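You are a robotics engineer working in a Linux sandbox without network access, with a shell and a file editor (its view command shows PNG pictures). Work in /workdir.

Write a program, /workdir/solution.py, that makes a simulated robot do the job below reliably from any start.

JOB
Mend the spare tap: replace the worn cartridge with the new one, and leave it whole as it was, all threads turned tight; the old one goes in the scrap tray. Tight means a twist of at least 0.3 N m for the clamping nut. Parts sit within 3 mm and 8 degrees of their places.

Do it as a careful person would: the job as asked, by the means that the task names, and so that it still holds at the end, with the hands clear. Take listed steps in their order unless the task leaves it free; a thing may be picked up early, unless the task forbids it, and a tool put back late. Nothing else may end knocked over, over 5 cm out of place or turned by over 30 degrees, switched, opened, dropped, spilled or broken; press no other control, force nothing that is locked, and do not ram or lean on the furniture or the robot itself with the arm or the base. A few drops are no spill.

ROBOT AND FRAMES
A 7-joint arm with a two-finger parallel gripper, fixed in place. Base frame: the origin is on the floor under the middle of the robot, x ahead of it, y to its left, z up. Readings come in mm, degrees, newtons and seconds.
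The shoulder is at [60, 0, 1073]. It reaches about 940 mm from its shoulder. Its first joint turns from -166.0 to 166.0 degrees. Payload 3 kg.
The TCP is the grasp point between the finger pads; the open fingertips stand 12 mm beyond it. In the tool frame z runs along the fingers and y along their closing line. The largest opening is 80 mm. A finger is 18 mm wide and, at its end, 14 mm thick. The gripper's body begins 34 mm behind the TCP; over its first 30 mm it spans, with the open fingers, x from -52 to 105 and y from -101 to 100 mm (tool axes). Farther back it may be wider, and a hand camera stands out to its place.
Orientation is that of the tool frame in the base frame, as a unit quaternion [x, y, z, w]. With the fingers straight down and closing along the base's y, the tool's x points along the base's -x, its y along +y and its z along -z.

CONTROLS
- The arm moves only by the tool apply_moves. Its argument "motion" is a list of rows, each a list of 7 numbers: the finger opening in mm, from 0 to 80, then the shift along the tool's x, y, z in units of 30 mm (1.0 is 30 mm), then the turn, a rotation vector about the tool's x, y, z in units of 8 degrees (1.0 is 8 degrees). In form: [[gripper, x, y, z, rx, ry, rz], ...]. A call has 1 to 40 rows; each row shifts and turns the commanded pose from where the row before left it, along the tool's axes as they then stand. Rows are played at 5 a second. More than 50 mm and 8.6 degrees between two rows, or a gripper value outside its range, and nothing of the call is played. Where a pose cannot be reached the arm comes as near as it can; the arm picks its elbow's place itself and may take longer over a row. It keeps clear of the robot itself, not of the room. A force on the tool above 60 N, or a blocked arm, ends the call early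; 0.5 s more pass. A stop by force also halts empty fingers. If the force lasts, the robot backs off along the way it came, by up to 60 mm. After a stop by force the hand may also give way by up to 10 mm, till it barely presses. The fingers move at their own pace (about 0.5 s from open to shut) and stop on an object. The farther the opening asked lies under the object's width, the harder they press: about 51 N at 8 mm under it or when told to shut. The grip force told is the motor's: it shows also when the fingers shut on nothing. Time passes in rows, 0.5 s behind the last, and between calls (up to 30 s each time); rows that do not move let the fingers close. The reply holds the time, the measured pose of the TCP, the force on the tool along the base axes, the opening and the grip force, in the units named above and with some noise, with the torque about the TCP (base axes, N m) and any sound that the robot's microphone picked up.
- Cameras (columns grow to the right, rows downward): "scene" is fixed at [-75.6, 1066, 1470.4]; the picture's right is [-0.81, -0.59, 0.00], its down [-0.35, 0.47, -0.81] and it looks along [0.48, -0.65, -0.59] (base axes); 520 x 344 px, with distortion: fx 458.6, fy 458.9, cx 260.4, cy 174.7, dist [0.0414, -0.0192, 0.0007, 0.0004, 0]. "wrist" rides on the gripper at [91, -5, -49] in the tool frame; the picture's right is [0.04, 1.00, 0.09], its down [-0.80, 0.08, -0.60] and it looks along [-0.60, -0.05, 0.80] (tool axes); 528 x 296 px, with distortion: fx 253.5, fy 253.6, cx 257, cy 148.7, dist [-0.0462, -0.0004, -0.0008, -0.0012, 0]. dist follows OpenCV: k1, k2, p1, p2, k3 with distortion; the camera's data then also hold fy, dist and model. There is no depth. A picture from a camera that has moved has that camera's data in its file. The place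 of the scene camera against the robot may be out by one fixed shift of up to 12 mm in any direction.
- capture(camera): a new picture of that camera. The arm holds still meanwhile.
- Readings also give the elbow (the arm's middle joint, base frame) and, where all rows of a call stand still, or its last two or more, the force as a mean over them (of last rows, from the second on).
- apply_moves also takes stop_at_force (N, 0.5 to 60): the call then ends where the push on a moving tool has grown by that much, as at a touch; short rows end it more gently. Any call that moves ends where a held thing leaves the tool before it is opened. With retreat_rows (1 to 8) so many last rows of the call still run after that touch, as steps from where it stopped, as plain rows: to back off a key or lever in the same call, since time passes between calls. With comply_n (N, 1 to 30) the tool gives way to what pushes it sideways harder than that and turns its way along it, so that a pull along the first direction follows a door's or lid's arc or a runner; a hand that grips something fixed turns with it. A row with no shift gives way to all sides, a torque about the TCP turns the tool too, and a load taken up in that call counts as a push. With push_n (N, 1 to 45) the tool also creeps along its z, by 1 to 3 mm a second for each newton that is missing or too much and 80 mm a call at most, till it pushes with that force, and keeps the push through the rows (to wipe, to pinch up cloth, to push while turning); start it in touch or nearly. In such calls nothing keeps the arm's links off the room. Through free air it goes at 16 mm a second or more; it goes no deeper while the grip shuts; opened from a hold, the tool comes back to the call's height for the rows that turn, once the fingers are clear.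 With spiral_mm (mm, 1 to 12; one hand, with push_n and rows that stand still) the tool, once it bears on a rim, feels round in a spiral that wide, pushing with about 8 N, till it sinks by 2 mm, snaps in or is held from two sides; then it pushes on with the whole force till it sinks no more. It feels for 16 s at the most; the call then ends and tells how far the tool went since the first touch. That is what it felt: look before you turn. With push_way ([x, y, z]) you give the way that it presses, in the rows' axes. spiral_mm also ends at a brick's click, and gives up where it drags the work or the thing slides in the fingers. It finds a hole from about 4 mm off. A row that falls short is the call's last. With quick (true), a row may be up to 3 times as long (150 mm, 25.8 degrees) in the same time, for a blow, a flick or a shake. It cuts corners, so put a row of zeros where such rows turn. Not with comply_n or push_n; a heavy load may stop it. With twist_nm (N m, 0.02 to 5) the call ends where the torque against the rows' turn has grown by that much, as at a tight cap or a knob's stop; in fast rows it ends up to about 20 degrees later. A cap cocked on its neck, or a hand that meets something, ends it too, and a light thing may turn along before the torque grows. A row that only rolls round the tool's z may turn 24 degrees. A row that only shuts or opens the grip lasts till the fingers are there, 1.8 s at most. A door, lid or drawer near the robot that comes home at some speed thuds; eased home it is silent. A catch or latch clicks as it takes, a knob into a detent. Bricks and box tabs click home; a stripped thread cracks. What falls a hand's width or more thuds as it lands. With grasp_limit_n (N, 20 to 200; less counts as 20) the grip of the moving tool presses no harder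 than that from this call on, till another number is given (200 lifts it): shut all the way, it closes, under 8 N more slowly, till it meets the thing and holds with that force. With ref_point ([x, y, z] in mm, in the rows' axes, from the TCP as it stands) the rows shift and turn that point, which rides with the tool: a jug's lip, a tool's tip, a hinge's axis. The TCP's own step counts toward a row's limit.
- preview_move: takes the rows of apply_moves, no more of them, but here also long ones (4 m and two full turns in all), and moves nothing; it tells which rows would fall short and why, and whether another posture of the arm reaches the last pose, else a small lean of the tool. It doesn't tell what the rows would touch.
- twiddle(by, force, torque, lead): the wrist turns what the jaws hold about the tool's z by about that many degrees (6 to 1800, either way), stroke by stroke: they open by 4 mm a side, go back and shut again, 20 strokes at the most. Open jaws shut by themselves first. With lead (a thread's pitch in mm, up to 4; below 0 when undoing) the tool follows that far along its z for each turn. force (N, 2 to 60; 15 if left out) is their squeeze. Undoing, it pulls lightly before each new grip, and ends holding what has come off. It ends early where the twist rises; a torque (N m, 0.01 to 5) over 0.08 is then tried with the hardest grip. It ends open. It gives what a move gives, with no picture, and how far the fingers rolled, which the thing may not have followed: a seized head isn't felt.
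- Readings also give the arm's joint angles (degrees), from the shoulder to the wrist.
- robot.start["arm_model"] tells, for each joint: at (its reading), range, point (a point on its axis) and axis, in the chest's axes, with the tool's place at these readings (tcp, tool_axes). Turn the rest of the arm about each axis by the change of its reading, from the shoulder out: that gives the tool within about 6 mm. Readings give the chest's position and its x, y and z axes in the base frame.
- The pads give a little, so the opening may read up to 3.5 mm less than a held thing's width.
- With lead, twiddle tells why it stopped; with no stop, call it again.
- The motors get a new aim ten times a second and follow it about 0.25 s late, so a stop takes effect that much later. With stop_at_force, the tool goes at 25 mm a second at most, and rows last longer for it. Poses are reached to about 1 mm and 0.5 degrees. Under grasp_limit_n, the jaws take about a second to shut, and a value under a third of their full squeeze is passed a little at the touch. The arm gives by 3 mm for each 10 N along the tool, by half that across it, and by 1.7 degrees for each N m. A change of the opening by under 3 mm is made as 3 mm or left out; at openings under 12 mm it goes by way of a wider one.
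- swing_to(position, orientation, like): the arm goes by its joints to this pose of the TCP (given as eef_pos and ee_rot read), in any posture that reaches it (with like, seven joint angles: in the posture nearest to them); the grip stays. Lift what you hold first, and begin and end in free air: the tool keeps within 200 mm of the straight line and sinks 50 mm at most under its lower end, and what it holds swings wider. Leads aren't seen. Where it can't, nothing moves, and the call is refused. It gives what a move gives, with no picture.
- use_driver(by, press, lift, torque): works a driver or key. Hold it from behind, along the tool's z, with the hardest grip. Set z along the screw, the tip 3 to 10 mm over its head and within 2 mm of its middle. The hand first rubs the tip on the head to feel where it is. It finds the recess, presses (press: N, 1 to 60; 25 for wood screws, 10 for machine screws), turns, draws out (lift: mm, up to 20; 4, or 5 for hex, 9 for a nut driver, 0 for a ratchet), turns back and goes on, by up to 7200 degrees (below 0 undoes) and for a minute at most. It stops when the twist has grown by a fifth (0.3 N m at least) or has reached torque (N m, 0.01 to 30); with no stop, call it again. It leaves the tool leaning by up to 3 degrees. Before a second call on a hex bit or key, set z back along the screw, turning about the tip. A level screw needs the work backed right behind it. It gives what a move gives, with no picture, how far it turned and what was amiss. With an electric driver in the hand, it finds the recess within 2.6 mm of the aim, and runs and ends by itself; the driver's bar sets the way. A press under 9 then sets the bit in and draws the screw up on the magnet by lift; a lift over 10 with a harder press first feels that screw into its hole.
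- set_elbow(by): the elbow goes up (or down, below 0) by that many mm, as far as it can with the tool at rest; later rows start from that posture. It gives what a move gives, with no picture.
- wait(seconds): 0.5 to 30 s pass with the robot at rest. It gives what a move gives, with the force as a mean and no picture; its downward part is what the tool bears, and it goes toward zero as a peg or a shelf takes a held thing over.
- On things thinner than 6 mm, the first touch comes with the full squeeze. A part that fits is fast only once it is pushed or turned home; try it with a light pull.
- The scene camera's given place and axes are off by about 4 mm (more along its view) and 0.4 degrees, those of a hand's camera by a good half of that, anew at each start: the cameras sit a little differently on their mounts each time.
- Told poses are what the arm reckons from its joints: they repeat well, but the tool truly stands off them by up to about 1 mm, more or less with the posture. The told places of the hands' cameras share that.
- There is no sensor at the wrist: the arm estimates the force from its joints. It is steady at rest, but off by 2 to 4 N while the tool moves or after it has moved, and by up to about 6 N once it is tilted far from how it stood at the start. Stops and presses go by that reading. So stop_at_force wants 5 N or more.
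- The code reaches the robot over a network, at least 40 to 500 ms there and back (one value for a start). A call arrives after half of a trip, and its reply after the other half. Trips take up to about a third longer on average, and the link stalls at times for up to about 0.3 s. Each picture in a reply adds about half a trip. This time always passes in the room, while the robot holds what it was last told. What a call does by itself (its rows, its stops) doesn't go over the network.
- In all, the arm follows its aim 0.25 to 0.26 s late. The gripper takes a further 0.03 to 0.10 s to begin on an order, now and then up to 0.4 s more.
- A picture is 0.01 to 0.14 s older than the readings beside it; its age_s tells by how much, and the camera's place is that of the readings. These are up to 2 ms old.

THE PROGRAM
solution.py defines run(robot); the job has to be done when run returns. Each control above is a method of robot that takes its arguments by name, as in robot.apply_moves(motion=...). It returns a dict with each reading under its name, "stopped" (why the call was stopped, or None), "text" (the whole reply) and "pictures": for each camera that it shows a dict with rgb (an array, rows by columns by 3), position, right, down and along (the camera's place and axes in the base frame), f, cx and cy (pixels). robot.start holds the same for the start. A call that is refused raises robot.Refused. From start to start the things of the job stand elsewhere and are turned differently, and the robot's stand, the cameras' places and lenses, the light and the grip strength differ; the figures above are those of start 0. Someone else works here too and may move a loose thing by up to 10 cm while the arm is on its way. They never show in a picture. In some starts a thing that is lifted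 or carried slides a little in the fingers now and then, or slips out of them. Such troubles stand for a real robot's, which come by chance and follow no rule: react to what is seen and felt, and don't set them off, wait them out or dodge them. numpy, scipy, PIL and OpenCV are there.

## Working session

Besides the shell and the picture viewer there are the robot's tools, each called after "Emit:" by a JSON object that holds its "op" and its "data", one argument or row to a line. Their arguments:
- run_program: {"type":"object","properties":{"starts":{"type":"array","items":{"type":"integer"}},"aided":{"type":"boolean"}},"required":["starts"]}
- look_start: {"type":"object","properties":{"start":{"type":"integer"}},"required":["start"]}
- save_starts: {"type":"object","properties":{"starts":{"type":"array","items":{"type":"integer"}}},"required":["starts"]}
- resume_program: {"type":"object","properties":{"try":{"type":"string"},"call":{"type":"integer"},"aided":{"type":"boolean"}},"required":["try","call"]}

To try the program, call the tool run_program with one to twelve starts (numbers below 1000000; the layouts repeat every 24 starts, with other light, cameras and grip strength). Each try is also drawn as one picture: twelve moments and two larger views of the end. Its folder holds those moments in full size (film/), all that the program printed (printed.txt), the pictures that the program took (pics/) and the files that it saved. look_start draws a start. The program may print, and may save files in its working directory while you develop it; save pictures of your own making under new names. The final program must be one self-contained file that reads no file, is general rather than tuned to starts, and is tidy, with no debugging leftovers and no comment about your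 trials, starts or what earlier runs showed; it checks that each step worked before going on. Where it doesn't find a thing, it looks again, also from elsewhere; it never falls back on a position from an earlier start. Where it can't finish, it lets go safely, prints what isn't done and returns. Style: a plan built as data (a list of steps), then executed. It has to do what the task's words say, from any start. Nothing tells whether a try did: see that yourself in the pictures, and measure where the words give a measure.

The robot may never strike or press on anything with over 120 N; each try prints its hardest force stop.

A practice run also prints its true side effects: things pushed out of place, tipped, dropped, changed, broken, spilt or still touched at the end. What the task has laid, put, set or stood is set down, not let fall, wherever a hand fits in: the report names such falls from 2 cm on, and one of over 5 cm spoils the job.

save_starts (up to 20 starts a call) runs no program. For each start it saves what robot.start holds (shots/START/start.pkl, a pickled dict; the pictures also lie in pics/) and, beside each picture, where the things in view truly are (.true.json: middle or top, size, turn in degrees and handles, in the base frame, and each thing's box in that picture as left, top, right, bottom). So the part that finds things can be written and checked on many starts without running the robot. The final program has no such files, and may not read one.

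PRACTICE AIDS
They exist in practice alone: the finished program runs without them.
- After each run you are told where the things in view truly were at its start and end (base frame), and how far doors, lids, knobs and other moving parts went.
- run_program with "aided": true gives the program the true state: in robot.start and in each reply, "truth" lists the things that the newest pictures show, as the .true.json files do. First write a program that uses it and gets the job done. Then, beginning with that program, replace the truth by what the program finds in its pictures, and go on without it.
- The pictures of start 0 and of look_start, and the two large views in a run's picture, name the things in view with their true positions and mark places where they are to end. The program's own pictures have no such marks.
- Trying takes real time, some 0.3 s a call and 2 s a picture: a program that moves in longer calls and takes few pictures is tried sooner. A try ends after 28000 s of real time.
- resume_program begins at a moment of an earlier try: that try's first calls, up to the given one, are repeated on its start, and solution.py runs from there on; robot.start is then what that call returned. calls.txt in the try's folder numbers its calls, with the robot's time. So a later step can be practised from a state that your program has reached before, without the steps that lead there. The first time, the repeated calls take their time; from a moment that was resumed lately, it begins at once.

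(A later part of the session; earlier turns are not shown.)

Emit:
{"op": "resume_program", "data": {
  "try": "018_start2",
  "call": 227,
  "aided": true
}}

```text
start 2: the program ran to its end; ended at 543 s after 72 calls; force stops 0; side effects: tp nut is still touched; picture: runs/019_start2/film.png
truly, at the start (base frame, mm): new cartridge middle [453.0, 511.0, 780.0], turned -139.0 degrees; dome cover middle [411.0, 647.0, 861.0], turned -60.0 degrees; mixer handle middle [380.0, 629.0, 894.0], turned -60.0 degrees; scrap tray top [291.0, 571.0, 753.0], turned -133.0 degrees
truly, at the end (base frame, mm): new cartridge middle [410.0, 647.0, 860.0], turned -59.0 degrees; clamping nut middle [411.0, 647.0, 858.0], turned -42.0 degrees; dome cover middle [383.0, 469.0, 762.0], turned -60.0 degrees; mixer handle middle [278.0, 740.0, 768.0], turned 150.0 degrees; worn cartridge middle [288.0, 571.0, 784.0], turned -59.0 degrees; scrap tray top [291.0, 571.0, 753.0], turned -133.0 degrees; scrap tray middle [291.0, 571.0, 760.0], turned -133.0 degrees; spare tap leaflet middle [582.0, 724.0, 882.0], turned -65.0 degrees; dish soap bar middle [608.0, 439.0, 760.0], turned 4.0 degrees
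truly, parts that move: green mailer left front ear turns from 90 (shut) to 0 (open) degrees: -0 at the start, -0 to -0 on the way, -0 at the end; green mailer left inner wall turns from 90 (shut) to 0 (open) degrees: 0 at the start, 0 to 0 on the way, 0 at the end; green mailer left wall top turns from 90 (shut) to 0 (open) degrees: 0 at the start, 0 to 0 on the way, 0 at the end; green mailer left outer wall turns from 90 (shut) to 0 (open) degrees: 0 at the start, 0 to 0 on the way, 0 at the end; green mailer front wall turns from 90 (shut) to 0 (open) degrees: 0 at the start, 0 to 0 on the way, 0 at the end; green mailer left back ear turns from 90 (shut) to 0 (open) degrees: 0 at the start, 0 to 0 on the way, 0 at the end; green mailer back wall turns from 90 (shut) to 0 (open) degrees: -0 at the start, -0 to -0 on the way, -0 at the end; green mailer left lid wing turns from 90 (shut) to 0 (open) degrees: 0 at the start, 0 to 0 on the way, 0 at the end
[-0.1, -0.03, -0.06, -0.13, 0.06, -0.04] 0.0 -36.0 False
[0.22, 0.23, 0.21, 0.05, 0.08, 0.35, 0.26, 0.25] 20.1 -38.0 False
[0.07, -0.05, -0.11] 0.0 -38.0 False
[0.36, 0.37, 0.31, 0.16, 0.11, 0.31, 0.6, 0.28] 32.2 -42.0 False
[0.12, -0.02, -0.13] 0.1 -42.0 False
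[0.07, 0.56, 0.63, 0.55, 0.35, 0.19, 0.14, 0.57] 31.7 -44.0 False
[-0.04, 0.05, -0.09] 0.2 -44.0 False
[-0.21, -0.5, -0.45, -0.35, -0.47, -0.27, -0.35, -0.46, -0.38, -0.38] 31.4 -43.0 False
[-0.33, -0.41, -0.75, -0.6, -0.44] 31.8 -42.0 False
```

Emit:
{"op": "resume_program", "data": {
  "try": "018_start10",
  "call": 254,
  "aided": true
}}

```text
start 10: the program ran to its end; ended at 680 s after 72 calls; force stops 0; side effects: tp nut is still touched; picture: runs/020_start10/film.png
truly, at the start (base frame, mm): new cartridge middle [557.0, 205.0, 771.0], turned 47.0 degrees; dome cover middle [619.0, 123.0, 851.0], turned -77.0 degrees; mixer handle middle [584.0, 115.0, 883.0], turned -77.0 degrees; scrap tray top [487.0, 39.0, 745.0], turned 172.0 degrees; green mailer left front ear middle [581.0, -255.0, 743.0], turned to -0.0 degrees (shut 90.0, open 0.0); green mailer front wall middle [554.0, -380.0, 743.0], turned to 0.0 degrees (shut 90.0, open 0.0); green mailer left outer wall middle [672.0, -266.0, 743.0], turned to 0.0 degrees (shut 90.0, open 0.0); green mailer left wall top middle [679.0, -232.0, 743.0], turned to 0.0 degrees (shut 90.0, open 0.0); green mailer left inner wall middle [686.0, -198.0, 743.0], turned to 0.0 degrees (shut 90.0, open 0.0); green mailer middle [645.0, -398.0, 743.0], turned -102.0 degrees; green mailer right front ear middle [530.0, -505.0, 743.0], turned to -0.0 degrees (shut 90.0, open 0.0)
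truly, at the end (base frame, mm): new cartridge middle [618.0, 122.0, 850.0], turned -78.0 degrees; clamping nut middle [619.0, 123.0, 848.0], turned 102.0 degrees; dome cover middle [612.0, -37.0, 754.0], turned -77.0 degrees; mixer handle middle [487.0, 196.0, 759.0], turned 163.0 degrees; worn cartridge middle [486.0, 37.0, 775.0], turned -78.0 degrees; scrap tray top [487.0, 39.0, 745.0], turned 172.0 degrees; spare tap leaflet middle [809.0, 115.0, 874.0], turned -87.0 degrees; scrap tray middle [487.0, 39.0, 752.0], turned 172.0 degrees; green mailer left inner wall middle [686.0, -198.0, 743.0], turned to 0.0 degrees (shut 90.0, open 0.0); green mailer left wall top middle [679.0, -232.0, 743.0], turned to 0.0 degrees (shut 90.0, open 0.0); green mailer left front ear middle [581.0, -255.0, 743.0], turned to -0.0 degrees (shut 90.0, open 0.0); green mailer left outer wall middle [672.0, -266.0, 743.0], turned to 0.0 degrees (shut 90.0, open 0.0)
truly, parts that move: green mailer left front ear turns from 90 (shut) to 0 (open) degrees: -0 at the start, -0 to -0 on the way, -0 at the end; green mailer front wall turns from 90 (shut) to 0 (open) degrees: 0 at the start, 0 to 0 on the way, 0 at the end; green mailer left outer wall turns from 90 (shut) to 0 (open) degrees: 0 at the start, 0 to 0 on the way, 0 at the end; green mailer left wall top turns from 90 (shut) to 0 (open) degrees: 0 at the start, 0 to 0 on the way, 0 at the end; green mailer left inner wall turns from 90 (shut) to 0 (open) degrees: 0 at the start, 0 to 0 on the way, 0 at the end; green mailer right front ear turns from 90 (shut) to 0 (open) degrees: -0 at the start, -0 to -0 on the way, -0 at the end; green mailer left back ear turns from 90 (shut) to 0 (open) degrees: 0 at the start, 0 to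 0 on the way, 0 at the end; green mailer left lid wing turns from 90 (shut) to 0 (open) degrees: 0 at the start, 0 to 0 on the way, 0 at the end
[0.02, 0.05, 0.04, 0.02, 0.11, 0.13] 0.1 93.0 False
[0.02, 0.31, 0.32, 0.4, 0.19, 0.26, 0.02, 0.43] 19.1 93.0 False
[0.17, 0.1, 0.04] 0.0 93.0 False
[0.3, 0.4, 0.44, 0.37, 0.34, 0.17, 0.32, 0.55] 28.4 93.0 False
[0.08, 0.1, 0.14] 0.1 92.0 False
[0.11, 0.55, 0.9, 1.08, 0.78, 0.69, 0.62, 0.15] 57.4 88.0 False
[0.06, 0.17, -0.01] 0.1 88.0 False
[0.19, -0.23, -0.42, -0.24, -0.31, -0.35, -0.15, -0.16, -0.02, -0.25] 57.5 89.0 False
[-0.45, -0.55, -0.47, -0.24, -0.2] 57.7 102.0 False
```

```bash
cd /workdir/dev; cat mk.sh; wc -l src/*.py; cat src/10_head.py src/20_arm.py
```

```text
#!/bin/sh
cd /workdir/dev; cat src/*.py "$@" > ../solution.py; python -m py_compile ../solution.py && wc -l ../solution.py
  102 src/10_head.py
  152 src/20_arm.py
  107 src/30_shapes.py
   56 src/35_things.py
  123 src/40_vision.py
  101 src/50_search.py
  107 src/60_bench.py
  235 src/70_worker.py
  231 src/80_job.py
 1214 total
"""Mend the spare tap: take it apart, swap the cartridge and put it together again.

Lengths are in mm and angles in degrees. A heading is an angle about the vertical, from the base's x.
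"""
from dataclasses import dataclass, replace
from functools import cached_property, lru_cache
from itertools import chain, product

import cv2
import numpy as np
from scipy.ndimage import distance_transform_edt, gaussian_filter, label, map_coordinates, maximum_filter
from scipy.optimize import least_squares
from scipy.spatial import KDTree
from scipy.spatial.transform import Rotation

UP = np.array([0.0, 0.0, 1.0])
SHOULDER = np.array([60.0, 0.0, 1073.0])
USUAL_TABLE = 740.0     # only aims the first look; the table's height is then measured
FINGERTIP = 12.0        # beyond the TCP
GIVE = 0.15             # of the arm across the tool, for each newton
CELL = 5.0              # of the maps of the table


class Trouble(Exception):
    """A step did not work."""


# ---------------------------------------------------------------- geometry

def wrap(angle):
    return (angle + 180.0) % 360.0 - 180.0


def toward(heading):
    return np.array([np.cos(np.radians(heading)), np.sin(np.radians(heading)), 0.0])


def heading_of(vector):
    return float(np.degrees(np.arctan2(vector[1], vector[0])))


def turn(vector):
    """The rotation matrix of a rotation vector."""
    return Rotation.from_rotvec(vector, degrees=True).as_matrix()


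def turn_of(matrix):
    """The rotation vector of a rotation matrix."""
    return Rotation.from_matrix(matrix).as_rotvec(degrees=True)


def at_height(point, z):
    return np.array([point[0], point[1], z])


def grid(*axes):
    return np.stack(np.meshgrid(*axes, indexing="ij"), axis=-1).reshape(-1, len(axes))


def span(reach, gap):
    """Even steps from -reach to reach."""
    return gap * np.arange(-round(reach / gap), round(reach / gap) + 1)


def hand_down(heading, lean=0.0):
    """Tool axes with the fingers down and the camera toward the heading; lean swings the fingers that way."""
    return np.column_stack([toward(heading), toward(heading - 90.0), -UP]) @ turn([0.0, lean, 0.0])


@dataclass(frozen=True)
class Pose:
    """Where a thing is: the middle of its foot, and its axes (x to its front, z along it)."""
    origin: np.ndarray
    axes: np.ndarray

    @staticmethod
    def upright(origin, heading=0.0):
        return Pose(np.asarray(origin, float), turn(UP * heading))

    @property
    def heading(self):
        return heading_of(self.axes[:, 0])

    @property
    def tilt(self):
        return float(np.degrees(np.arccos(np.clip(self.axes[2, 2], -1.0, 1.0))))

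    def world(self, points):
        return self.origin + np.asarray(points, float) @ self.axes.T

    def local(self, points):
        return (np.asarray(points, float) - self.origin) @ self.axes

    def shifted(self, vector):
        return Pose(self.origin + vector, self.axes)

    def __matmul__(self, other):
        return Pose(self.world(other.origin), self.axes @ other.axes)

    def inverse(self):
        return Pose(-self.origin @ self.axes, self.axes.T)



# ---------------------------------------------------------------- the arm

def wrist_middle(point):
    """The hand's heading that has the last joint about in the middle of its range, over this point."""
    return heading_of(point - SHOULDER) + 225.0


def facing(hand):
    """The heading of a hand, however it leans."""
    return heading_of(hand.axes[:, 1]) + 90.0


def winding(hand):
    return wrap(facing(hand) - wrist_middle(hand.origin))


def in_reach(hand):
    wrist = hand.local(SHOULDER) + [0.0, 0.0, 207.0]
    return 300.0 < np.hypot(np.hypot(wrist[0], wrist[1]) - 88.0, wrist[2]) < 708.0 and abs(winding(hand)) < 142.0


def between(here, there, step, wound=0.0):
    """Poses along a straight line, turning the way round that the last joint allows."""
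    ends = []
    for pose, offset in ((here, wound), (there, 0.0)):
        heading = wrist_middle(pose.origin) + offset + wrap(winding(pose) - offset)
        ends.append(np.r_[pose.origin, heading, turn_of(hand_down(heading).T @ pose.axes)])
    change = ends[1] - ends[0]
    count = int(np.ceil(max(1.0, np.linalg.norm(change[:3]) / step, np.linalg.norm(change[3:]) / 7.5)))
    return [Pose(row[:3], hand_down(row[3]) @ turn(row[4:])) for row in np.linspace(*ends, count + 1)[1:]]


def row_of(change):
    """A small change of the hand's pose, in the units of the controls."""
    return np.r_[change.origin / 30.0, turn_of(change.axes) / 8.0]


class Arm:
    """The robot's controls, in base-frame poses."""

    def __init__(self, robot):
        self.robot = robot
        self.reply = robot.start
        self.roll_range = robot.start["arm_model"]["range"][6]
        self.opening = 80.0

    @property
    def pose(self):
        return Pose(np.array(self.reply["eef_pos"], float), Rotation.from_quat(self.reply["ee_rot"]).as_matrix())

    @property
    def height(self):
        return self.reply["eef_pos"][2]

    @property
    def width(self):
        return self.reply["width"]

    @property
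    def force(self):
        return np.array(self.reply.get("mean force", self.reply["force"]), float)

    @property
    def wound(self):
        """How far the last joint has the hand turned from the middle of its range, anticlockwise from above."""
        return np.mean(self.roll_range) - self.reply["joint angles"][6]

    def call(self, control, **arguments):
        """Tells whether the call was stopped early."""
        try:
            self.reply = getattr(self.robot, control)(**arguments)
        except self.robot.Refused as refusal:
            raise Trouble(f"the robot refused: {refusal}") from refusal
        if "left the tool" in (self.reply["stopped"] or ""):
            raise Trouble("it slipped out of the fingers")
        return bool(self.reply["stopped"])

    def play(self, rows, **options):
        """Plays rows of shift and turn; tells whether they were stopped early."""
        for first in range(0, len(rows), 40):
            motion = [[float(value) for value in (self.opening, *row)] for row in rows[first:first + 40]]
            if self.call("apply_moves", motion=motion, **options):
                return True
        return False

    def move(self, *poses, step=20.0, **options):
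        """Goes along straight lines through free air."""
        way = [self.pose]
        for pose in poses:
            way += between(way[-1], pose, step, self.wound if len(way) == 1 else 0.0)
        stopped = self.play([row_of(here.inverse() @ there) for here, there in zip(way, way[1:])], **options)
        if stopped or np.linalg.norm(self.pose.origin - poses[-1].origin) > 8.0:
            raise Trouble(f"the arm did not get where it was sent ({self.reply['stopped'] or 'it fell short'})")

    def trim(self, pose, tolerance=1.0):
        """Works off the little that is left to a pose."""
        for _ in range(10):
            miss = self.pose.inverse() @ pose
            distance = np.linalg.norm(miss.origin * [1.0, 1.0, 0.5])
            if distance < tolerance and np.linalg.norm(turn_of(miss.axes)) < 0.8:
                break
            self.play([row_of(miss) * (1.0 if distance > 1.5 else 0.6)])

    def close_in(self, pose, tolerance=1.0):
        """Goes the last stretch to a pose, ready to stop at a touch."""
        self.move(pose, step=5.0, stop_at_force=12.0)
        self.trim(pose, tolerance)

    def rise(self, distance, step=15.0, **options):
        """Shifts the aim straight up or down, also in touch; tells whether it was stopped early."""
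        count = max(1, int(np.ceil(abs(distance) / step)))
        return self.play([[*(self.pose.axes[2] * distance / count / 30.0), 0.0, 0.0, 0.0]] * count, **options)

    def touch(self, distance, force=7.0, step=2.0):
        """Goes down till something pushes back; tells whether anything did."""
        return self.rise(-distance, max(step, distance / 40.0 + 0.01), stop_at_force=force)

    def work(self, distance, force, step=3.5):
        """Pulls, or pushes (below zero), that far with up to that force, then eases off; tells whether it got there.

        The arm bends aside under load, which would wedge a close fit: so each step steers back to the line.
        """
        line = aim = self.pose
        unloaded = self.force
        for _ in range(int((abs(distance) + force) / step) + 1):
            hand, load = self.pose, self.force - unloaded
            if (self.height - line.origin[2]) / distance >= 1.0 or abs(load[2]) >= force:
                break
            shift = at_height(0.9 * (line.origin - hand.origin + GIVE * load), np.copysign(step, distance))
            change = Pose(shift @ aim.axes, turn(0.5 * turn_of(hand.axes.T @ line.axes) * [1.0, 1.0, 0.0]))
            aim = self.pose if self.play([row_of(change)]) else aim @ change
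        arrived = (self.height - line.origin[2]) / distance >= 1.0
        self.play([row_of(aim.inverse() @ self.pose) / 3.0] * 3)
        return arrived

    def roll(self, angle, step=23.0, **options):
        """Turns about the tool's z, clockwise from above; tells whether it was stopped early."""
        count = max(1, int(np.ceil(abs(angle) / step)))
        return self.play([[0.0, 0.0, 0.0, 0.0, 0.0, angle / count / 8.0]] * count, **options)

    def roll_left(self, way):
        """How far the last joint can still roll that way (+1 or -1)."""
        return self.wound + way * (np.ptp(self.roll_range) / 2.0 - 18.0)

    def stay(self, rows=2, **options):
        return self.play([[0.0] * 6] * rows, **options)

    def fingers(self, opening, **options):
        self.opening = float(np.clip(opening, 0.0, 80.0))
        self.stay(3, **options)
```

```bash
cd /workdir/dev; cat src/30_shapes.py src/35_things.py src/40_vision.py
```

```text
# ---------------------------------------------------------------- shapes

@dataclass(frozen=True)
class Box:
    middle: tuple
    half: tuple
    slope: float = 0.0
    heading: float = 0.0

    @staticmethod
    def around(points):
        return Box((points.max(axis=0) + points.min(axis=0)) / 2.0, np.ptp(points, axis=0) / 2.0)

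    @cached_property
    def pose(self):
        return Pose(np.array(self.middle, float), turn(UP * self.heading) @ turn([0.0, -self.slope, 0.0]))

    @cached_property
    def corners(self):
        return self.pose.world(np.array(list(product((-1, 1), repeat=3))) * self.half)

    def skin(self, gap):
        """Points all over the faces."""
        points = grid(*(np.linspace(-half, half, 2 + int(2.0 * half / gap)) for half in self.half))
        return self.pose.world(points[np.isclose(np.abs(points), self.half).any(axis=1)])

    def distance(self, points):
        """How far the points are outside; below zero inside."""
        beyond = np.abs(self.pose.local(points)) - self.half
        return np.linalg.norm(np.maximum(beyond, 0.0), axis=-1) + np.minimum(beyond.max(axis=-1), 0.0)

    def edges(self):
        for along in range(3):
            for signs in ((-1, -1), (-1, 1), (1, -1), (1, 1)):
                yield [self.pose.world(np.insert(signs, along, end) * np.array(self.half)) for end in (-1, 1)]


def along_line(start, end, gap=3.0):
    """Points along a line, each with the line's direction."""
    length = np.linalg.norm(end - start)
    count = max(1, round(length / gap))
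    points = start + np.outer((np.arange(count) + 0.5) / count, end - start)
    return np.hstack([points, np.tile((end - start) / length, (count, 1))])


def along_ring(radius, z, gap=3.0):
    """Points round a ring, each with the ring's direction."""
    angle = np.linspace(0.0, 2.0 * np.pi, max(6, round(2.0 * np.pi * radius / gap)), endpoint=False)
    cos, sin = np.cos(angle), np.sin(angle)
    return np.column_stack([radius * cos, radius * sin, z + 0.0 * cos, -sin, cos, 0.0 * cos])


class Shape:
    """A turned body with boxes on it. Profiles are (radius, height), from the foot up; rims show as lines."""

    GRAIN = 4

    def __init__(self, outside=(), inside=(), rims=(), boxes=()):
        self.outside, self.boxes = np.array(outside, float).reshape(-1, 2), boxes
        self.section = np.zeros((160 * self.GRAIN, 32 * self.GRAIN), np.uint8)
        if outside:
            core = inside[::-1] or [(0.0, outside[-1][1]), (0.0, outside[0][1])]
            cv2.fillPoly(self.section, [np.int32((np.vstack([outside, core]) + [-0.3, 1.0]) * self.GRAIN)], 1)
        self.lines = np.vstack([along_ring(*rim) for rim in rims]
                               + [along_line(*edge) for box in boxes for edge in box.edges()])
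        rings = [ring for low, high in zip(outside, outside[1:])
                 for ring in np.linspace(low, high, 2 + int((high[1] - low[1]) / 6.0))]
        self.lumps = [np.vstack([along_ring(*ring, 6.0)[:, :3] for ring in rings])] if rings else []
        self.lumps += [box.skin(6.0) for box in boxes]
        self.skin = np.vstack(self.lumps)

    def contains(self, points):
        rows = np.clip((points[..., 2] + 1.0) * self.GRAIN, 0, self.section.shape[0] - 1)
        columns = np.minimum(np.hypot(points[..., 0], points[..., 1]) * self.GRAIN, self.section.shape[1] - 1)
        inside = self.section[rows.astype(int), columns.astype(int)] > 0
        for box in self.boxes:
            inside |= (np.abs(box.pose.local(points)) < box.half).all(axis=-1)
        return inside

    def hides(self, points, eye):
        rays = (eye - points) / np.linalg.norm(eye - points, axis=1, keepdims=True)
        return self.contains(points[:, None] + rays[:, None] * np.arange(1.5, 45.0, 1.2)[:, None]).any(axis=1)

    def drawing(self, eye):
        """Points and directions of the lines that an eye sees: rims, edges and the flanks' outlines."""
        lines = [self.lines]
        for low, high in zip(self.outside, self.outside[1:]):
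            outward = np.array([high[1] - low[1], low[0] - high[0]])
            reach = outward[0] * np.hypot(eye[0], eye[1])
            needed = outward @ low - outward[1] * eye[2]
            if abs(needed) < abs(reach):
                for side in (-1.0, 1.0):
                    way = toward(heading_of(eye) + side * np.degrees(np.arccos(needed / reach)))
                    lines.append(along_line(way * low[0] + UP * low[1], way * high[0] + UP * high[1]))
        lines = np.vstack(lines)
        return lines[~self.hides(lines[:, :3], eye)]



@lru_cache(maxsize=None)
def hand_boxes(opening):
    """The hand in its own frame: the fingers' tips and roots first, then body, side box, camera and wrist."""
    fingers = [Box((0.0, side * (opening / 2.0 + half[1]), z), half)
               for z, half in ((3.0, (9.0, 7.0, 9.0)), (-20.0, (11.0, 13.0, 14.0))) for side in (-1.0, 1.0)]
    return fingers + [Box((0.0, 0.0, -72.0), (30.0, 102.0, 38.0)), Box((-40.0, 0.0, -65.0), (14.0, 35.0, 21.0)),
                      Box((70.0, 0.0, -68.0), (42.0, 22.0, 22.0)), Box((0.0, 0.0, -220.0), (52.0, 52.0, 110.0))]


# ---------------------------------------------------------------- the things of the job, at nominal size

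@dataclass(frozen=True, eq=False)
class Kind:
    """What a thing looks like, how it is held and where it sits on the tap."""
    name: str
    shape: Shape
    patch: tuple            # a ring (radius, height) on which its colour shows
    tint: tuple = None      # log(red / green) and log(blue / green) against white; None for chrome
    period: float = 360.0   # the turn after which it looks the same; 0 if it is round
    rests: tuple = ()       # its other ways of lying, as the directions in its frame that point up
    grips: tuple = ()       # (height, width) of the places to hold it; it is fitted by the first
    top: tuple = None       # (opening, height): how and where the fingertips bear on it from above
    entry: float = 0.0      # how far over its seat it comes free of the tap

    def middle(self, pose, size):
        return pose.world(UP * self.patch[1] * size)


BOARD_BOX = Box((0.0, 0.0, 12.8), (47.85, 67.1, 12.8))
SPOUT_BOX = Box((0.0, -100.0, 76.0), (84.0, 7.0, 7.0), 18.0, -90.0)
LEVER_BOX = Box((54.0, 0.0, 24.0), (37.0, 6.8, 2.05), 12.6)
RIB_BOX = Box((17.2, 0.0, 22.0), (1.0, 2.2, 4.7))
BROWN = (0.23, -0.25)
TRAY_FLOOR = 4.0
PITCH = 1.5

BODY = Shape([(24.0, 25.6), (24.0, 97.0), (18.0, 97.0), (18.0, 108.5)], boxes=[BOARD_BOX, SPOUT_BOX])
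BOARD = Shape(boxes=[BOARD_BOX])
TAP = Kind(
    "tap", Shape([(24.0, 25.6), (24.0, 116.0), (21.3, 124.0), (20.3, 144.0)], rims=[(20.3, 144.0)],
                 boxes=[BOARD_BOX, SPOUT_BOX, replace(LEVER_BOX, middle=(54.0, 0.0, 148.0))]),
    (40.0, 24.0), BROWN)
TRAY = Kind(
    "scrap tray", Shape(boxes=[Box((0.0, 0.0, 20.0), (47.0, 47.0, 1.0))]), (38.0, 15.0), (0.8, -0.05), 90.0)
HANDLE = Kind(
    "handle", Shape([(21.2, 0.0), (21.5, 10.0), (20.3, 20.2), (16.0, 22.0), (8.0, 23.5)],
                    rims=[(21.2, 0.0), (20.3, 20.2)], boxes=[LEVER_BOX]),
    (12.0, 15.0), grips=((15.0, 42.6),), top=(0.0, 24.0), entry=14.5)
DOME = Kind(
    "dome", Shape([(24.0, 0.0), (24.15, 18.8), (20.0, 22.0), (13.5, 24.9)],
                  [(22.5, 0.0), (22.5, 17.5), (12.0, 23.4), (12.0, 24.9)], [(24.0, 0.0), (24.15, 18.8), (12.35, 24.5)]),
    (18.0, 15.0), period=0.0, grips=((14.0, 48.2),), top=(26.0, 24.9), entry=41.5)
NUT = Kind(
    "nut", Shape([(21.9, 0.0), (21.95, 12.0), (20.5, 13.4)], [(19.0, 0.0), (19.0, 11.0), (11.7, 11.0), (11.7, 13.4)],
                 [(21.5, 0.0), (21.95, 12.0), (11.7, 12.75)]),
    (17.5, 10.0), (0.24, -0.9), 0.0, grips=((14.0, 43.9),), top=(29.0, 13.4), entry=38.0)
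NEW = Kind(
    "new cartridge", Shape([(16.0, 0.0), (16.0, 31.1), (11.3, 31.1), (11.3, 41.2)],
                           rims=[(16.0, 6.5), (16.0, 31.1), (11.5, 41.2)],
                           boxes=[Box((0.0, 0.0, 50.7), (4.25, 4.25, 8.3)), RIB_BOX]),
    (8.0, 24.0), (-0.45, 0.52), grips=((46.0, 22.6),), top=(0.0, 59.5), entry=29.5)
WORN = replace(NEW, name="worn cartridge", tint=BROWN)
SEATS = {HANDLE: 124.0, DOME: 97.0, NUT: 100.5, WORN: 79.0}

# ---------------------------------------------------------------- pictures

def sample(image, pixels):
    return map_coordinates(image, [pixels[..., 1], pixels[..., 0]], order=1, mode="constant")


class View:
    """One picture with its camera."""

    def __init__(self, picture):
        self.rgb = picture["rgb"].astype(np.float32)
        axes = np.column_stack([picture["right"], picture["down"], picture["along"]])
        self.told = self.camera = Pose(np.array(picture["position"], float), axes)
        self.clear = np.pad(np.ones(np.array(self.rgb.shape[:2]) - 8, np.uint8), 4)
        self.focal = np.array([picture["f"], picture.get("fy", picture["f"])])
        self.centre = np.array([picture["cx"], picture["cy"]])
        self.distortion = np.array(picture.get("dist", np.zeros(5)), float)
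        red, green, blue = cv2.split(cv2.GaussianBlur(self.rgb, (0, 0), 0.8))
        grey = (red + green + blue) / 3.0
        layers = np.dstack([grey, 1.5 * (red - green), 1.5 * (blue - green)]) / (np.median(grey) + 20.0)
        dy, dx = np.gradient(layers, axis=(0, 1))
        self.tensor = [(dx * dx).sum(axis=2), (dx * dy).sum(axis=2), (dy * dy).sum(axis=2)]
        strength = self.tensor[0] + self.tensor[2]
        self.faint = max(6.0 * float(np.percentile(strength, 25)), 0.012 ** 2)
        self.grain = np.dstack([self.tensor[0] - self.tensor[2], 2.0 * self.tensor[1]]) / (strength + self.faint)[..., None]
        self.soft_grain = cv2.GaussianBlur(self.grain, (0, 0), 1.2)
        self.grey = grey
        self.roughness = np.hypot(*np.gradient(np.log(grey + 15.0)))
        tint = np.log(np.dstack([red, blue]) + 8.0) - np.log(green + 8.0)[..., None]
        self.tint = tint - np.median(tint[grey >= np.percentile(grey, 60)], axis=0)

    def remount(self, error):
        """Corrects the camera's place by a shift and a turn, both in the camera's own axes."""
        self.camera = self.told @ Pose(error[:3], turn(error[3:]))

    def project(self, points):
        local = self.camera.local(points)
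        x, y = (local[..., axis] / np.maximum(local[..., 2], 1.0) for axis in (0, 1))
        k1, k2, p1, p2, k3 = self.distortion
        r2 = np.minimum(x * x + y * y, 3.0)
        gain = 1.0 + r2 * (k1 + r2 * (k2 + r2 * k3))
        return self.centre + self.focal * np.stack([x * gain + 2.0 * p1 * x * y + p2 * (r2 + 2.0 * x * x),
                                                    y * gain + 2.0 * p2 * x * y + p1 * (r2 + 2.0 * y * y)], axis=-1)

    def cover(self, lump):
        """Marks what a convex thing in the foreground hides."""
        hull = cv2.convexHull(np.int32(np.clip(self.project(lump), -5000.0, 5000.0)))
        cv2.fillConvexPoly(self.clear, hull, 0)
        cv2.polylines(self.clear, [hull], True, 0, 5)

    def shows(self, points):
        return self.read(self.clear, points) > 0

    def lines_of(self, shape, pose, size):
        """The shape's seen lines: their points in the shape's frame, and their normals in the picture."""
        lines = shape.drawing(pose.local(self.camera.origin) / size)
        points = pose.world(lines[:, :3] * size)
        run = self.project(points + 0.5 * lines[:, 3:] @ pose.axes.T) - self.project(points)
        normals = run[:, ::-1] * [1.0, -1.0] / (np.linalg.norm(run, axis=1, keepdims=True) + 1e-9)
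        seen = self.shows(points)
        return lines[seen, :3], normals[seen]

    def read(self, layer, points):
        pixels = np.rint(self.project(points)).astype(int)
        return layer[np.clip(pixels[..., 1], 0, layer.shape[0] - 1), np.clip(pixels[..., 0], 0, layer.shape[1] - 1)]

    def likeness(self, points, tint):
        """Per point, from 0 to 1: how well the picture has that colour there."""
        found = self.read(self.tint, points) @ np.array([tint, [-tint[1], tint[0]]]).T / np.dot(tint, tint)
        strength, aside = found[..., 0], found[..., 1]
        hue = np.exp(-(aside / (0.15 + 0.25 * np.abs(strength))) ** 2)
        return hue * np.interp(strength, [0.2, 0.6, 1.7, 2.3], [0.0, 1.0, 1.0, 0.0])

    def bare(self, points):
        """Whether the points look like bare table: grey and smooth."""
        return (np.linalg.norm(self.read(self.tint, points), axis=-1) < 0.085) & (self.read(self.roughness, points) < 0.09)

    def foreign(self, points, known):
        """Whether the points have a strong colour that is none of the known tints."""
        strong = np.linalg.norm(self.read(self.tint, points), axis=-1) > 0.5
        return strong & (sum(self.likeness(points, tint) for tint in known) < 0.1)

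    def agreement(self, points, normals, soft=False):
        """Per point, from -1 to 1: how well the picture has an edge there that runs the right way."""
        found = self.read(self.soft_grain if soft else self.grain, points)
        return found[..., 0] * (normals[:, 0] ** 2 - normals[:, 1] ** 2) + found[..., 1] * 2.0 * normals.prod(axis=1)

    def nearest_edges(self, points, normals, reach):
        """For each point the best edge within reach (pixels) along its normal, and a weight for it."""
        steps = np.arange(-reach - 0.5, reach + 0.6, 0.25)
        pixels = self.project(points)[:, None] + normals[:, None] * steps[:, None]
        xx, xy, yy = (sample(layer, pixels) for layer in self.tensor)
        nx, ny = normals[:, :1], normals[:, 1:]
        across = cv2.GaussianBlur(xx * nx * nx + 2.0 * xy * nx * ny + yy * ny * ny, (7, 1), 1.5)
        clear = np.clip(across / (xx + yy + self.faint), 0.0, 1.0) ** 2
        peaks = np.zeros_like(across, bool)
        peaks[:, 1:-1] = (across[:, 1:-1] >= across[:, :-2]) & (across[:, 1:-1] > across[:, 2:])
        merit = peaks * clear * np.abs(across) ** 0.25 * np.exp(-0.5 * (steps / reach) ** 2)
        best = (np.arange(len(points)), merit.argmax(axis=1))
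        return pixels[best], (peaks * clear)[best]


def fit_lines(arrange, spread, reaches=(3.0, 2.0, 1.5, 1.5)):
    """Finds the numbers, near zero by their spread, for which arrange's (view, shape, pose, size) lie on edges."""
    spread = np.array(spread, float)
    numbers = np.zeros(len(spread))
    for reach in reaches:
        targets = []
        for view, shape, pose, size in arrange(numbers):
            points, normals = view.lines_of(shape, pose, size)
            edges = view.nearest_edges(pose.world(points * size), normals, reach) if len(points) else (normals, 0.0)
            targets.append((points, normals, *edges))

        def misses(trial):
            rows = [trial / spread]
            for (view, _, pose, size), (points, normals, pixels, weights) in zip(arrange(trial), targets):
                miss = ((view.project(pose.world(points * size)) - pixels) * normals).sum(axis=1)
                rows.append(weights * miss / (1.0 + (3.0 * miss / reach) ** 2) ** 0.35)
            return np.concatenate(rows)

        numbers = least_squares(misses, numbers, x_scale=spread, method="lm", xtol=1e-4, ftol=1e-4).x
    return numbers
```

```bash
cd /workdir/dev; cat src/50_search.py src/60_bench.py
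```

```text
# ---------------------------------------------------------------- finding things in pictures

def rate(views, kind, size, axes, origins, soft=False):
    """How well the thing, turned this way, fits the views at each of some places that lie close together."""
    edges, lines, colour, seen = 0.0, 20.0 * len(views), 0.0, 1.0
    for view in views:
        points, normals = view.lines_of(kind.shape, Pose(origins.mean(axis=0), axes), size)
        edges = edges + view.agreement(origins[:, None] + size * points @ axes.T, normals, soft).sum(axis=1)
        lines += len(points)
        if kind.tint:
            patch = origins[:, None] + size * along_ring(*kind.patch, 6.0)[:, :3] @ axes.T
            shown = view.shows(patch)
            colour, seen = colour + (view.likeness(patch, kind.tint) * shown).sum(axis=1), seen + shown.sum(axis=1)
    return edges / lines - (np.maximum(0.5 - colour / seen, 0.0) if kind.tint else 0.0)


def match(views, kind, size, pose):
    return float(rate(views, kind, size, pose.axes, pose.origin[None])[0])


def best_near(views, kind, size, poses, offsets):
    """For each pose, the best one among its shifts by the offsets; the best first."""
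    found = []
    for pose in poses:
        marks = rate(views, kind, size, pose.axes, pose.origin + offsets, soft=True)
        found.append((marks.max(), pose.shifted(offsets[marks.argmax()])))
    return [pose for _, pose in sorted(found, key=lambda pair: -pair[0])]


def refine(views, kind, size, pose, spread):
    """Lays the thing's lines on the edges by a shift and a turn about its middle, both within the spread."""
    middle = Pose.upright(kind.middle(pose, size))

    def moved(numbers):
        return middle @ Pose(numbers[:3], turn(numbers[3:])) @ middle.inverse() @ pose

    return moved(fit_lines(lambda numbers: [(view, kind.shape, moved(numbers), size) for view in views], spread))


def with_key(views, pose, size):
    """The new cartridge's pose, turned about its axis to where the white rib shows on the blue."""
    def whiteness(turned, aside):
        points = turned.world(size * grid([17.5 - abs(aside) / 3.0], aside + span(1.0, 1.0), 22.0 + span(3.0, 1.0)))
        total = 0.0
        for view in views:
            eye = turned.local(view.camera.origin)
            weight = np.clip((eye[0] - 18.0) / np.linalg.norm(eye) - 0.1, 0.0, 0.2) * view.shows(points)
            total += np.mean(weight * (view.read(view.tint, points) @ [1.0, -1.0]))
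        return total

    return max((pose @ Pose.upright(UP * 0.0, angle) for angle in range(0, 360, 2)),
               key=lambda turned: whiteness(turned, 0.0) - max(whiteness(turned, -6.0), whiteness(turned, 6.0)))


def mean_over(views, points, measure):
    """Per point, the mean of a measure over the views that show the point."""
    shown = np.array([view.shows(points) for view in views])
    return (np.array([measure(view) for view in views]) * shown).sum(axis=0) / (shown.sum(axis=0) + 0.1)


def blobs(views, kind, cells):
    """The places in a level grid of cells where something of the thing's colour and width shows, the best first."""
    points = cells + UP * kind.patch[1]
    marks = mean_over(views, points, lambda view: view.likeness(points, kind.tint) if kind.tint
                      else np.minimum(view.read(view.roughness, points) / 0.1, 1.0))
    radius = (kind.patch[0] + 8.0) / CELL
    marks = gaussian_filter(marks, 0.6 * radius) - gaussian_filter(marks, 1.5 * radius)
    peaks = (marks == maximum_filter(marks, int(2.0 * radius))) & (marks > 0.04)
    return cells[peaks][np.argsort(-marks[peaks])]


def cells_round(pose, reach):
    steps = span(reach, CELL)
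    return pose.world(grid(steps, steps, [0.0])).reshape(len(steps), len(steps), 3)


def likely_taps(views):
    """Rough poses of what looks like the tap, the most likely first."""
    spots = blobs(views, TAP, cells_round(Pose.upright(at_height(SHOULDER, USUAL_TABLE)), 950.0))
    for spot in [spot for spot in spots if 350.0 < np.linalg.norm((spot - SHOULDER)[:2]) < 850.0][:3]:
        poses = [Pose.upright(spot, heading) for heading in range(0, 360, 6)]
        pose = best_near(views, TAP, 1.0, poses, grid(span(33.0, 3.0), span(33.0, 3.0), [0.0]))[0]
        if match(views, TAP, 1.0, pose) > 0.2:
            yield pose


def leaflet_behind(views, tap):
    """Points on the printed sheet that leans behind the tap: the plane on which all views show the same."""
    def sameness(plane):
        points = plane.world(grid(120.0 + span(96.0, 6.0), span(240.0, 6.0), [0.0])).reshape(33, -1, 3)
        shown = np.array([view.shows(points) for view in views])
        grey = np.log([view.read(view.grey, points) + 15.0 for view in views])
        detail = np.tanh(10.0 * (grey - gaussian_filter(grey, (0, 2, 2)))) * shown
        power = (detail ** 2).sum(axis=0)
        return (detail.sum(axis=0) ** 2 - power).sum() / ((shown.sum(axis=0) - 1) * power + 0.01).sum()

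    best = max((tap @ Box((-back, 0.0, 0.0), (), 61.0, 180.0 + angle).pose
                for back, angle in grid(np.arange(60.0, 230.0, 5.0), span(25.0, 2.5))), key=sameness)
    return best.world(grid(np.arange(0.0, 310.0, 12.0), span(420.0, 12.0), [0.0] if sameness(best) > 0.35 else []))


# ---------------------------------------------------------------- what stands where

class Bench:
    """The table with the tap, the loose things and what else is in the hand's way."""

    def __init__(self, tap, size):
        self.tap, self.size = tap, size
        self.table = tap.origin[2]
        self.places = {kind: tap.shifted(UP * height * size) for kind, height in SEATS.items()}
        self.cells = cells_round(tap @ Pose.upright([80.0, 60.0, 0.0]), 400.0)
        self.margin = np.zeros(self.cells.shape[:2])
        self.clutter = np.zeros((0, 3))

    def chart(self, views):
        """Notes how much bare table there is round each cell, and what stands on the table."""
        pieces, _ = label(mean_over(views, self.cells, lambda view: view.bare(self.cells)) > 0.4)
        near = pieces[np.linalg.norm(self.cells - self.tap.world([110.0, 0.0, 0.0]), axis=2) < 120.0]
        self.margin = CELL * distance_transform_edt(pieces == 1 + np.bincount(near, minlength=2)[1:].argmax())
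        points, standing = self.cells[::2, ::2].reshape(-1, 3), [leaflet_behind(views, self.tap)]
        for _ in range(8):
            points = points + UP * 11.0
            points = points[mean_over(views, points, lambda view: view.foreign(points, (TRAY.tint, NEW.tint))) > 0.92]
            standing.append(points)
        self.clutter = np.vstack(standing)

    def mounted(self, kind):
        """Whether the thing sits on the tap."""
        return kind in self.places and np.linalg.norm(self.tap.local(self.places[kind].origin)[:2]) < 25.0

    def lumps(self, kinds):
        """The convex pieces of the tap's body and of these things."""
        things = [(BODY, self.tap)] + [(kind.shape, self.places[kind]) for kind in kinds]
        return [pose.world(self.size * lump) for shape, pose in things for lump in shape.lumps]

    def obstacles(self, without=None):
        return np.vstack([self.clutter] + self.lumps(kind for kind in self.places if kind is not without))

    def shade(self, view, point):
        """Marks what the tap hides in a view of the point."""
        eye = view.camera.origin
        for lump in self.lumps(filter(self.mounted, self.places)):
            if np.linalg.norm(lump.mean(axis=0) - eye) < np.linalg.norm(point - eye) - 15.0:
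                view.cover(lump)
        return view

    def holds(self, kind, point, inset=0.0):
        """Whether the point is over the tray or over the tap's board."""
        box = kind.shape.boxes[0]
        pose = self.tap if kind is TAP else self.places.get(kind)
        return pose is not None and (np.abs(pose.local(point)[:2]) < np.array(box.half[:2]) - inset).all()

    def resting(self, kind, axes, point):
        """The pose of the thing, turned this way, that lies on what is under the point."""
        floor = self.table + (2.0 * BOARD_BOX.half[2] * self.size if self.holds(TAP, point)
                              else TRAY_FLOOR if kind is not TRAY and self.holds(TRAY, point) else 0.0)
        origin = point - axes[:, 2] * kind.patch[1] * self.size
        foot = 0.0 if kind is TRAY else self.size * (kind.shape.skin @ axes[2]).min()
        return Pose(at_height(origin, floor - foot), axes)

    def recognise(self, views, kind, point):
        """How well the thing fits the views near the point, and its pose there."""
        found = []
        for up in (UP, *kind.rests):
            lying = Rotation.align_vectors([UP], [up])[0].as_matrix()
            period = kind.period if abs(up[2]) == 1.0 else 360.0
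            poses = [self.resting(kind, turn(UP * angle) @ lying, point) for angle in np.arange(0.0, period or 1.0, 7.5)]
            for pose in best_near(views, kind, self.size, poses, grid(span(25.0, 2.5), span(25.0, 2.5), [0.0]))[:2]:
                pose = self.resting(kind, pose.axes, kind.middle(pose, self.size))
                spread = [3.0, 3.0, 0.3, 0.01, 0.01, 5.0] if up is UP else [3.0, 3.0, 1.0, 4.0, 4.0, 5.0]
                pose = refine(views, kind, self.size, pose, spread)
                if kind is NEW and up is UP:
                    pose = refine(views, kind, self.size, with_key(views, pose, self.size), spread)
                found.append((match(views, kind, self.size, pose), pose))
        return max(found, key=lambda pair: pair[0])

    def sightings(self, views, kind):
        """Poses at which views from afar may show the thing, the most likely first."""
        spots = [spot for spot in blobs(views, kind, self.cells) if self.in_play(spot)]
        found = [self.recognise(views, kind, spot) for spot in spots[:3 if kind.tint and kind is not WORN else 8]]
        return [pose for mark, pose in sorted(found, key=lambda pair: -pair[0]) if mark > 0.15]

    def in_play(self, point):
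        """Whether the point is on the table, before the leaflet."""
        bare = np.float32(self.cells[self.margin > 10.0][:, :2])
        on_table = cv2.pointPolygonTest(cv2.convexHull(bare), tuple(np.float32(point[:2])), True) > -20.0
        return on_table and self.tap.local(point)[0] > -170.0

    def room(self, hands, boxes, obstacles):
        """The least gap, up to 30, between a hand of these boxes at these poses and the obstacles."""
        gaps = [30.0]
        for hand in hands:
            local = hand.local(obstacles)
            local = local[(np.abs(local[:, 0]) < 145.0) & (np.abs(local[:, 1]) < 135.0) & (local[:, 2] < 130.0)]
            gaps += [box.distance(local).min(initial=30.0) for box in boxes]
            gaps.append(12.0 * (min(hand.world(box.corners)[:, 2].min() for box in boxes) - self.table))
        return min(gaps)

    def free_spots(self, kind):
        """Places on bare table, well away from its edge and from other things; the best first."""
        chosen = (self.margin >= 35.0) & (self.tap.local(self.cells)[..., 0] > 40.0)
        spots, margin = self.cells[::3, ::3][chosen[::3, ::3]], self.margin[::3, ::3][chosen[::3, ::3]]
        apart = KDTree(self.obstacles(kind)[:, :2]).query(spots[:, :2])[0]
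        merit = (np.minimum(margin, 70.0) + np.minimum(apart, 65.0)
                 - 0.2 * np.linalg.norm(spots - self.tap.origin, axis=1))
        return [spots[index] for index in np.argsort(-merit) if apart[index] > 45.0]
```

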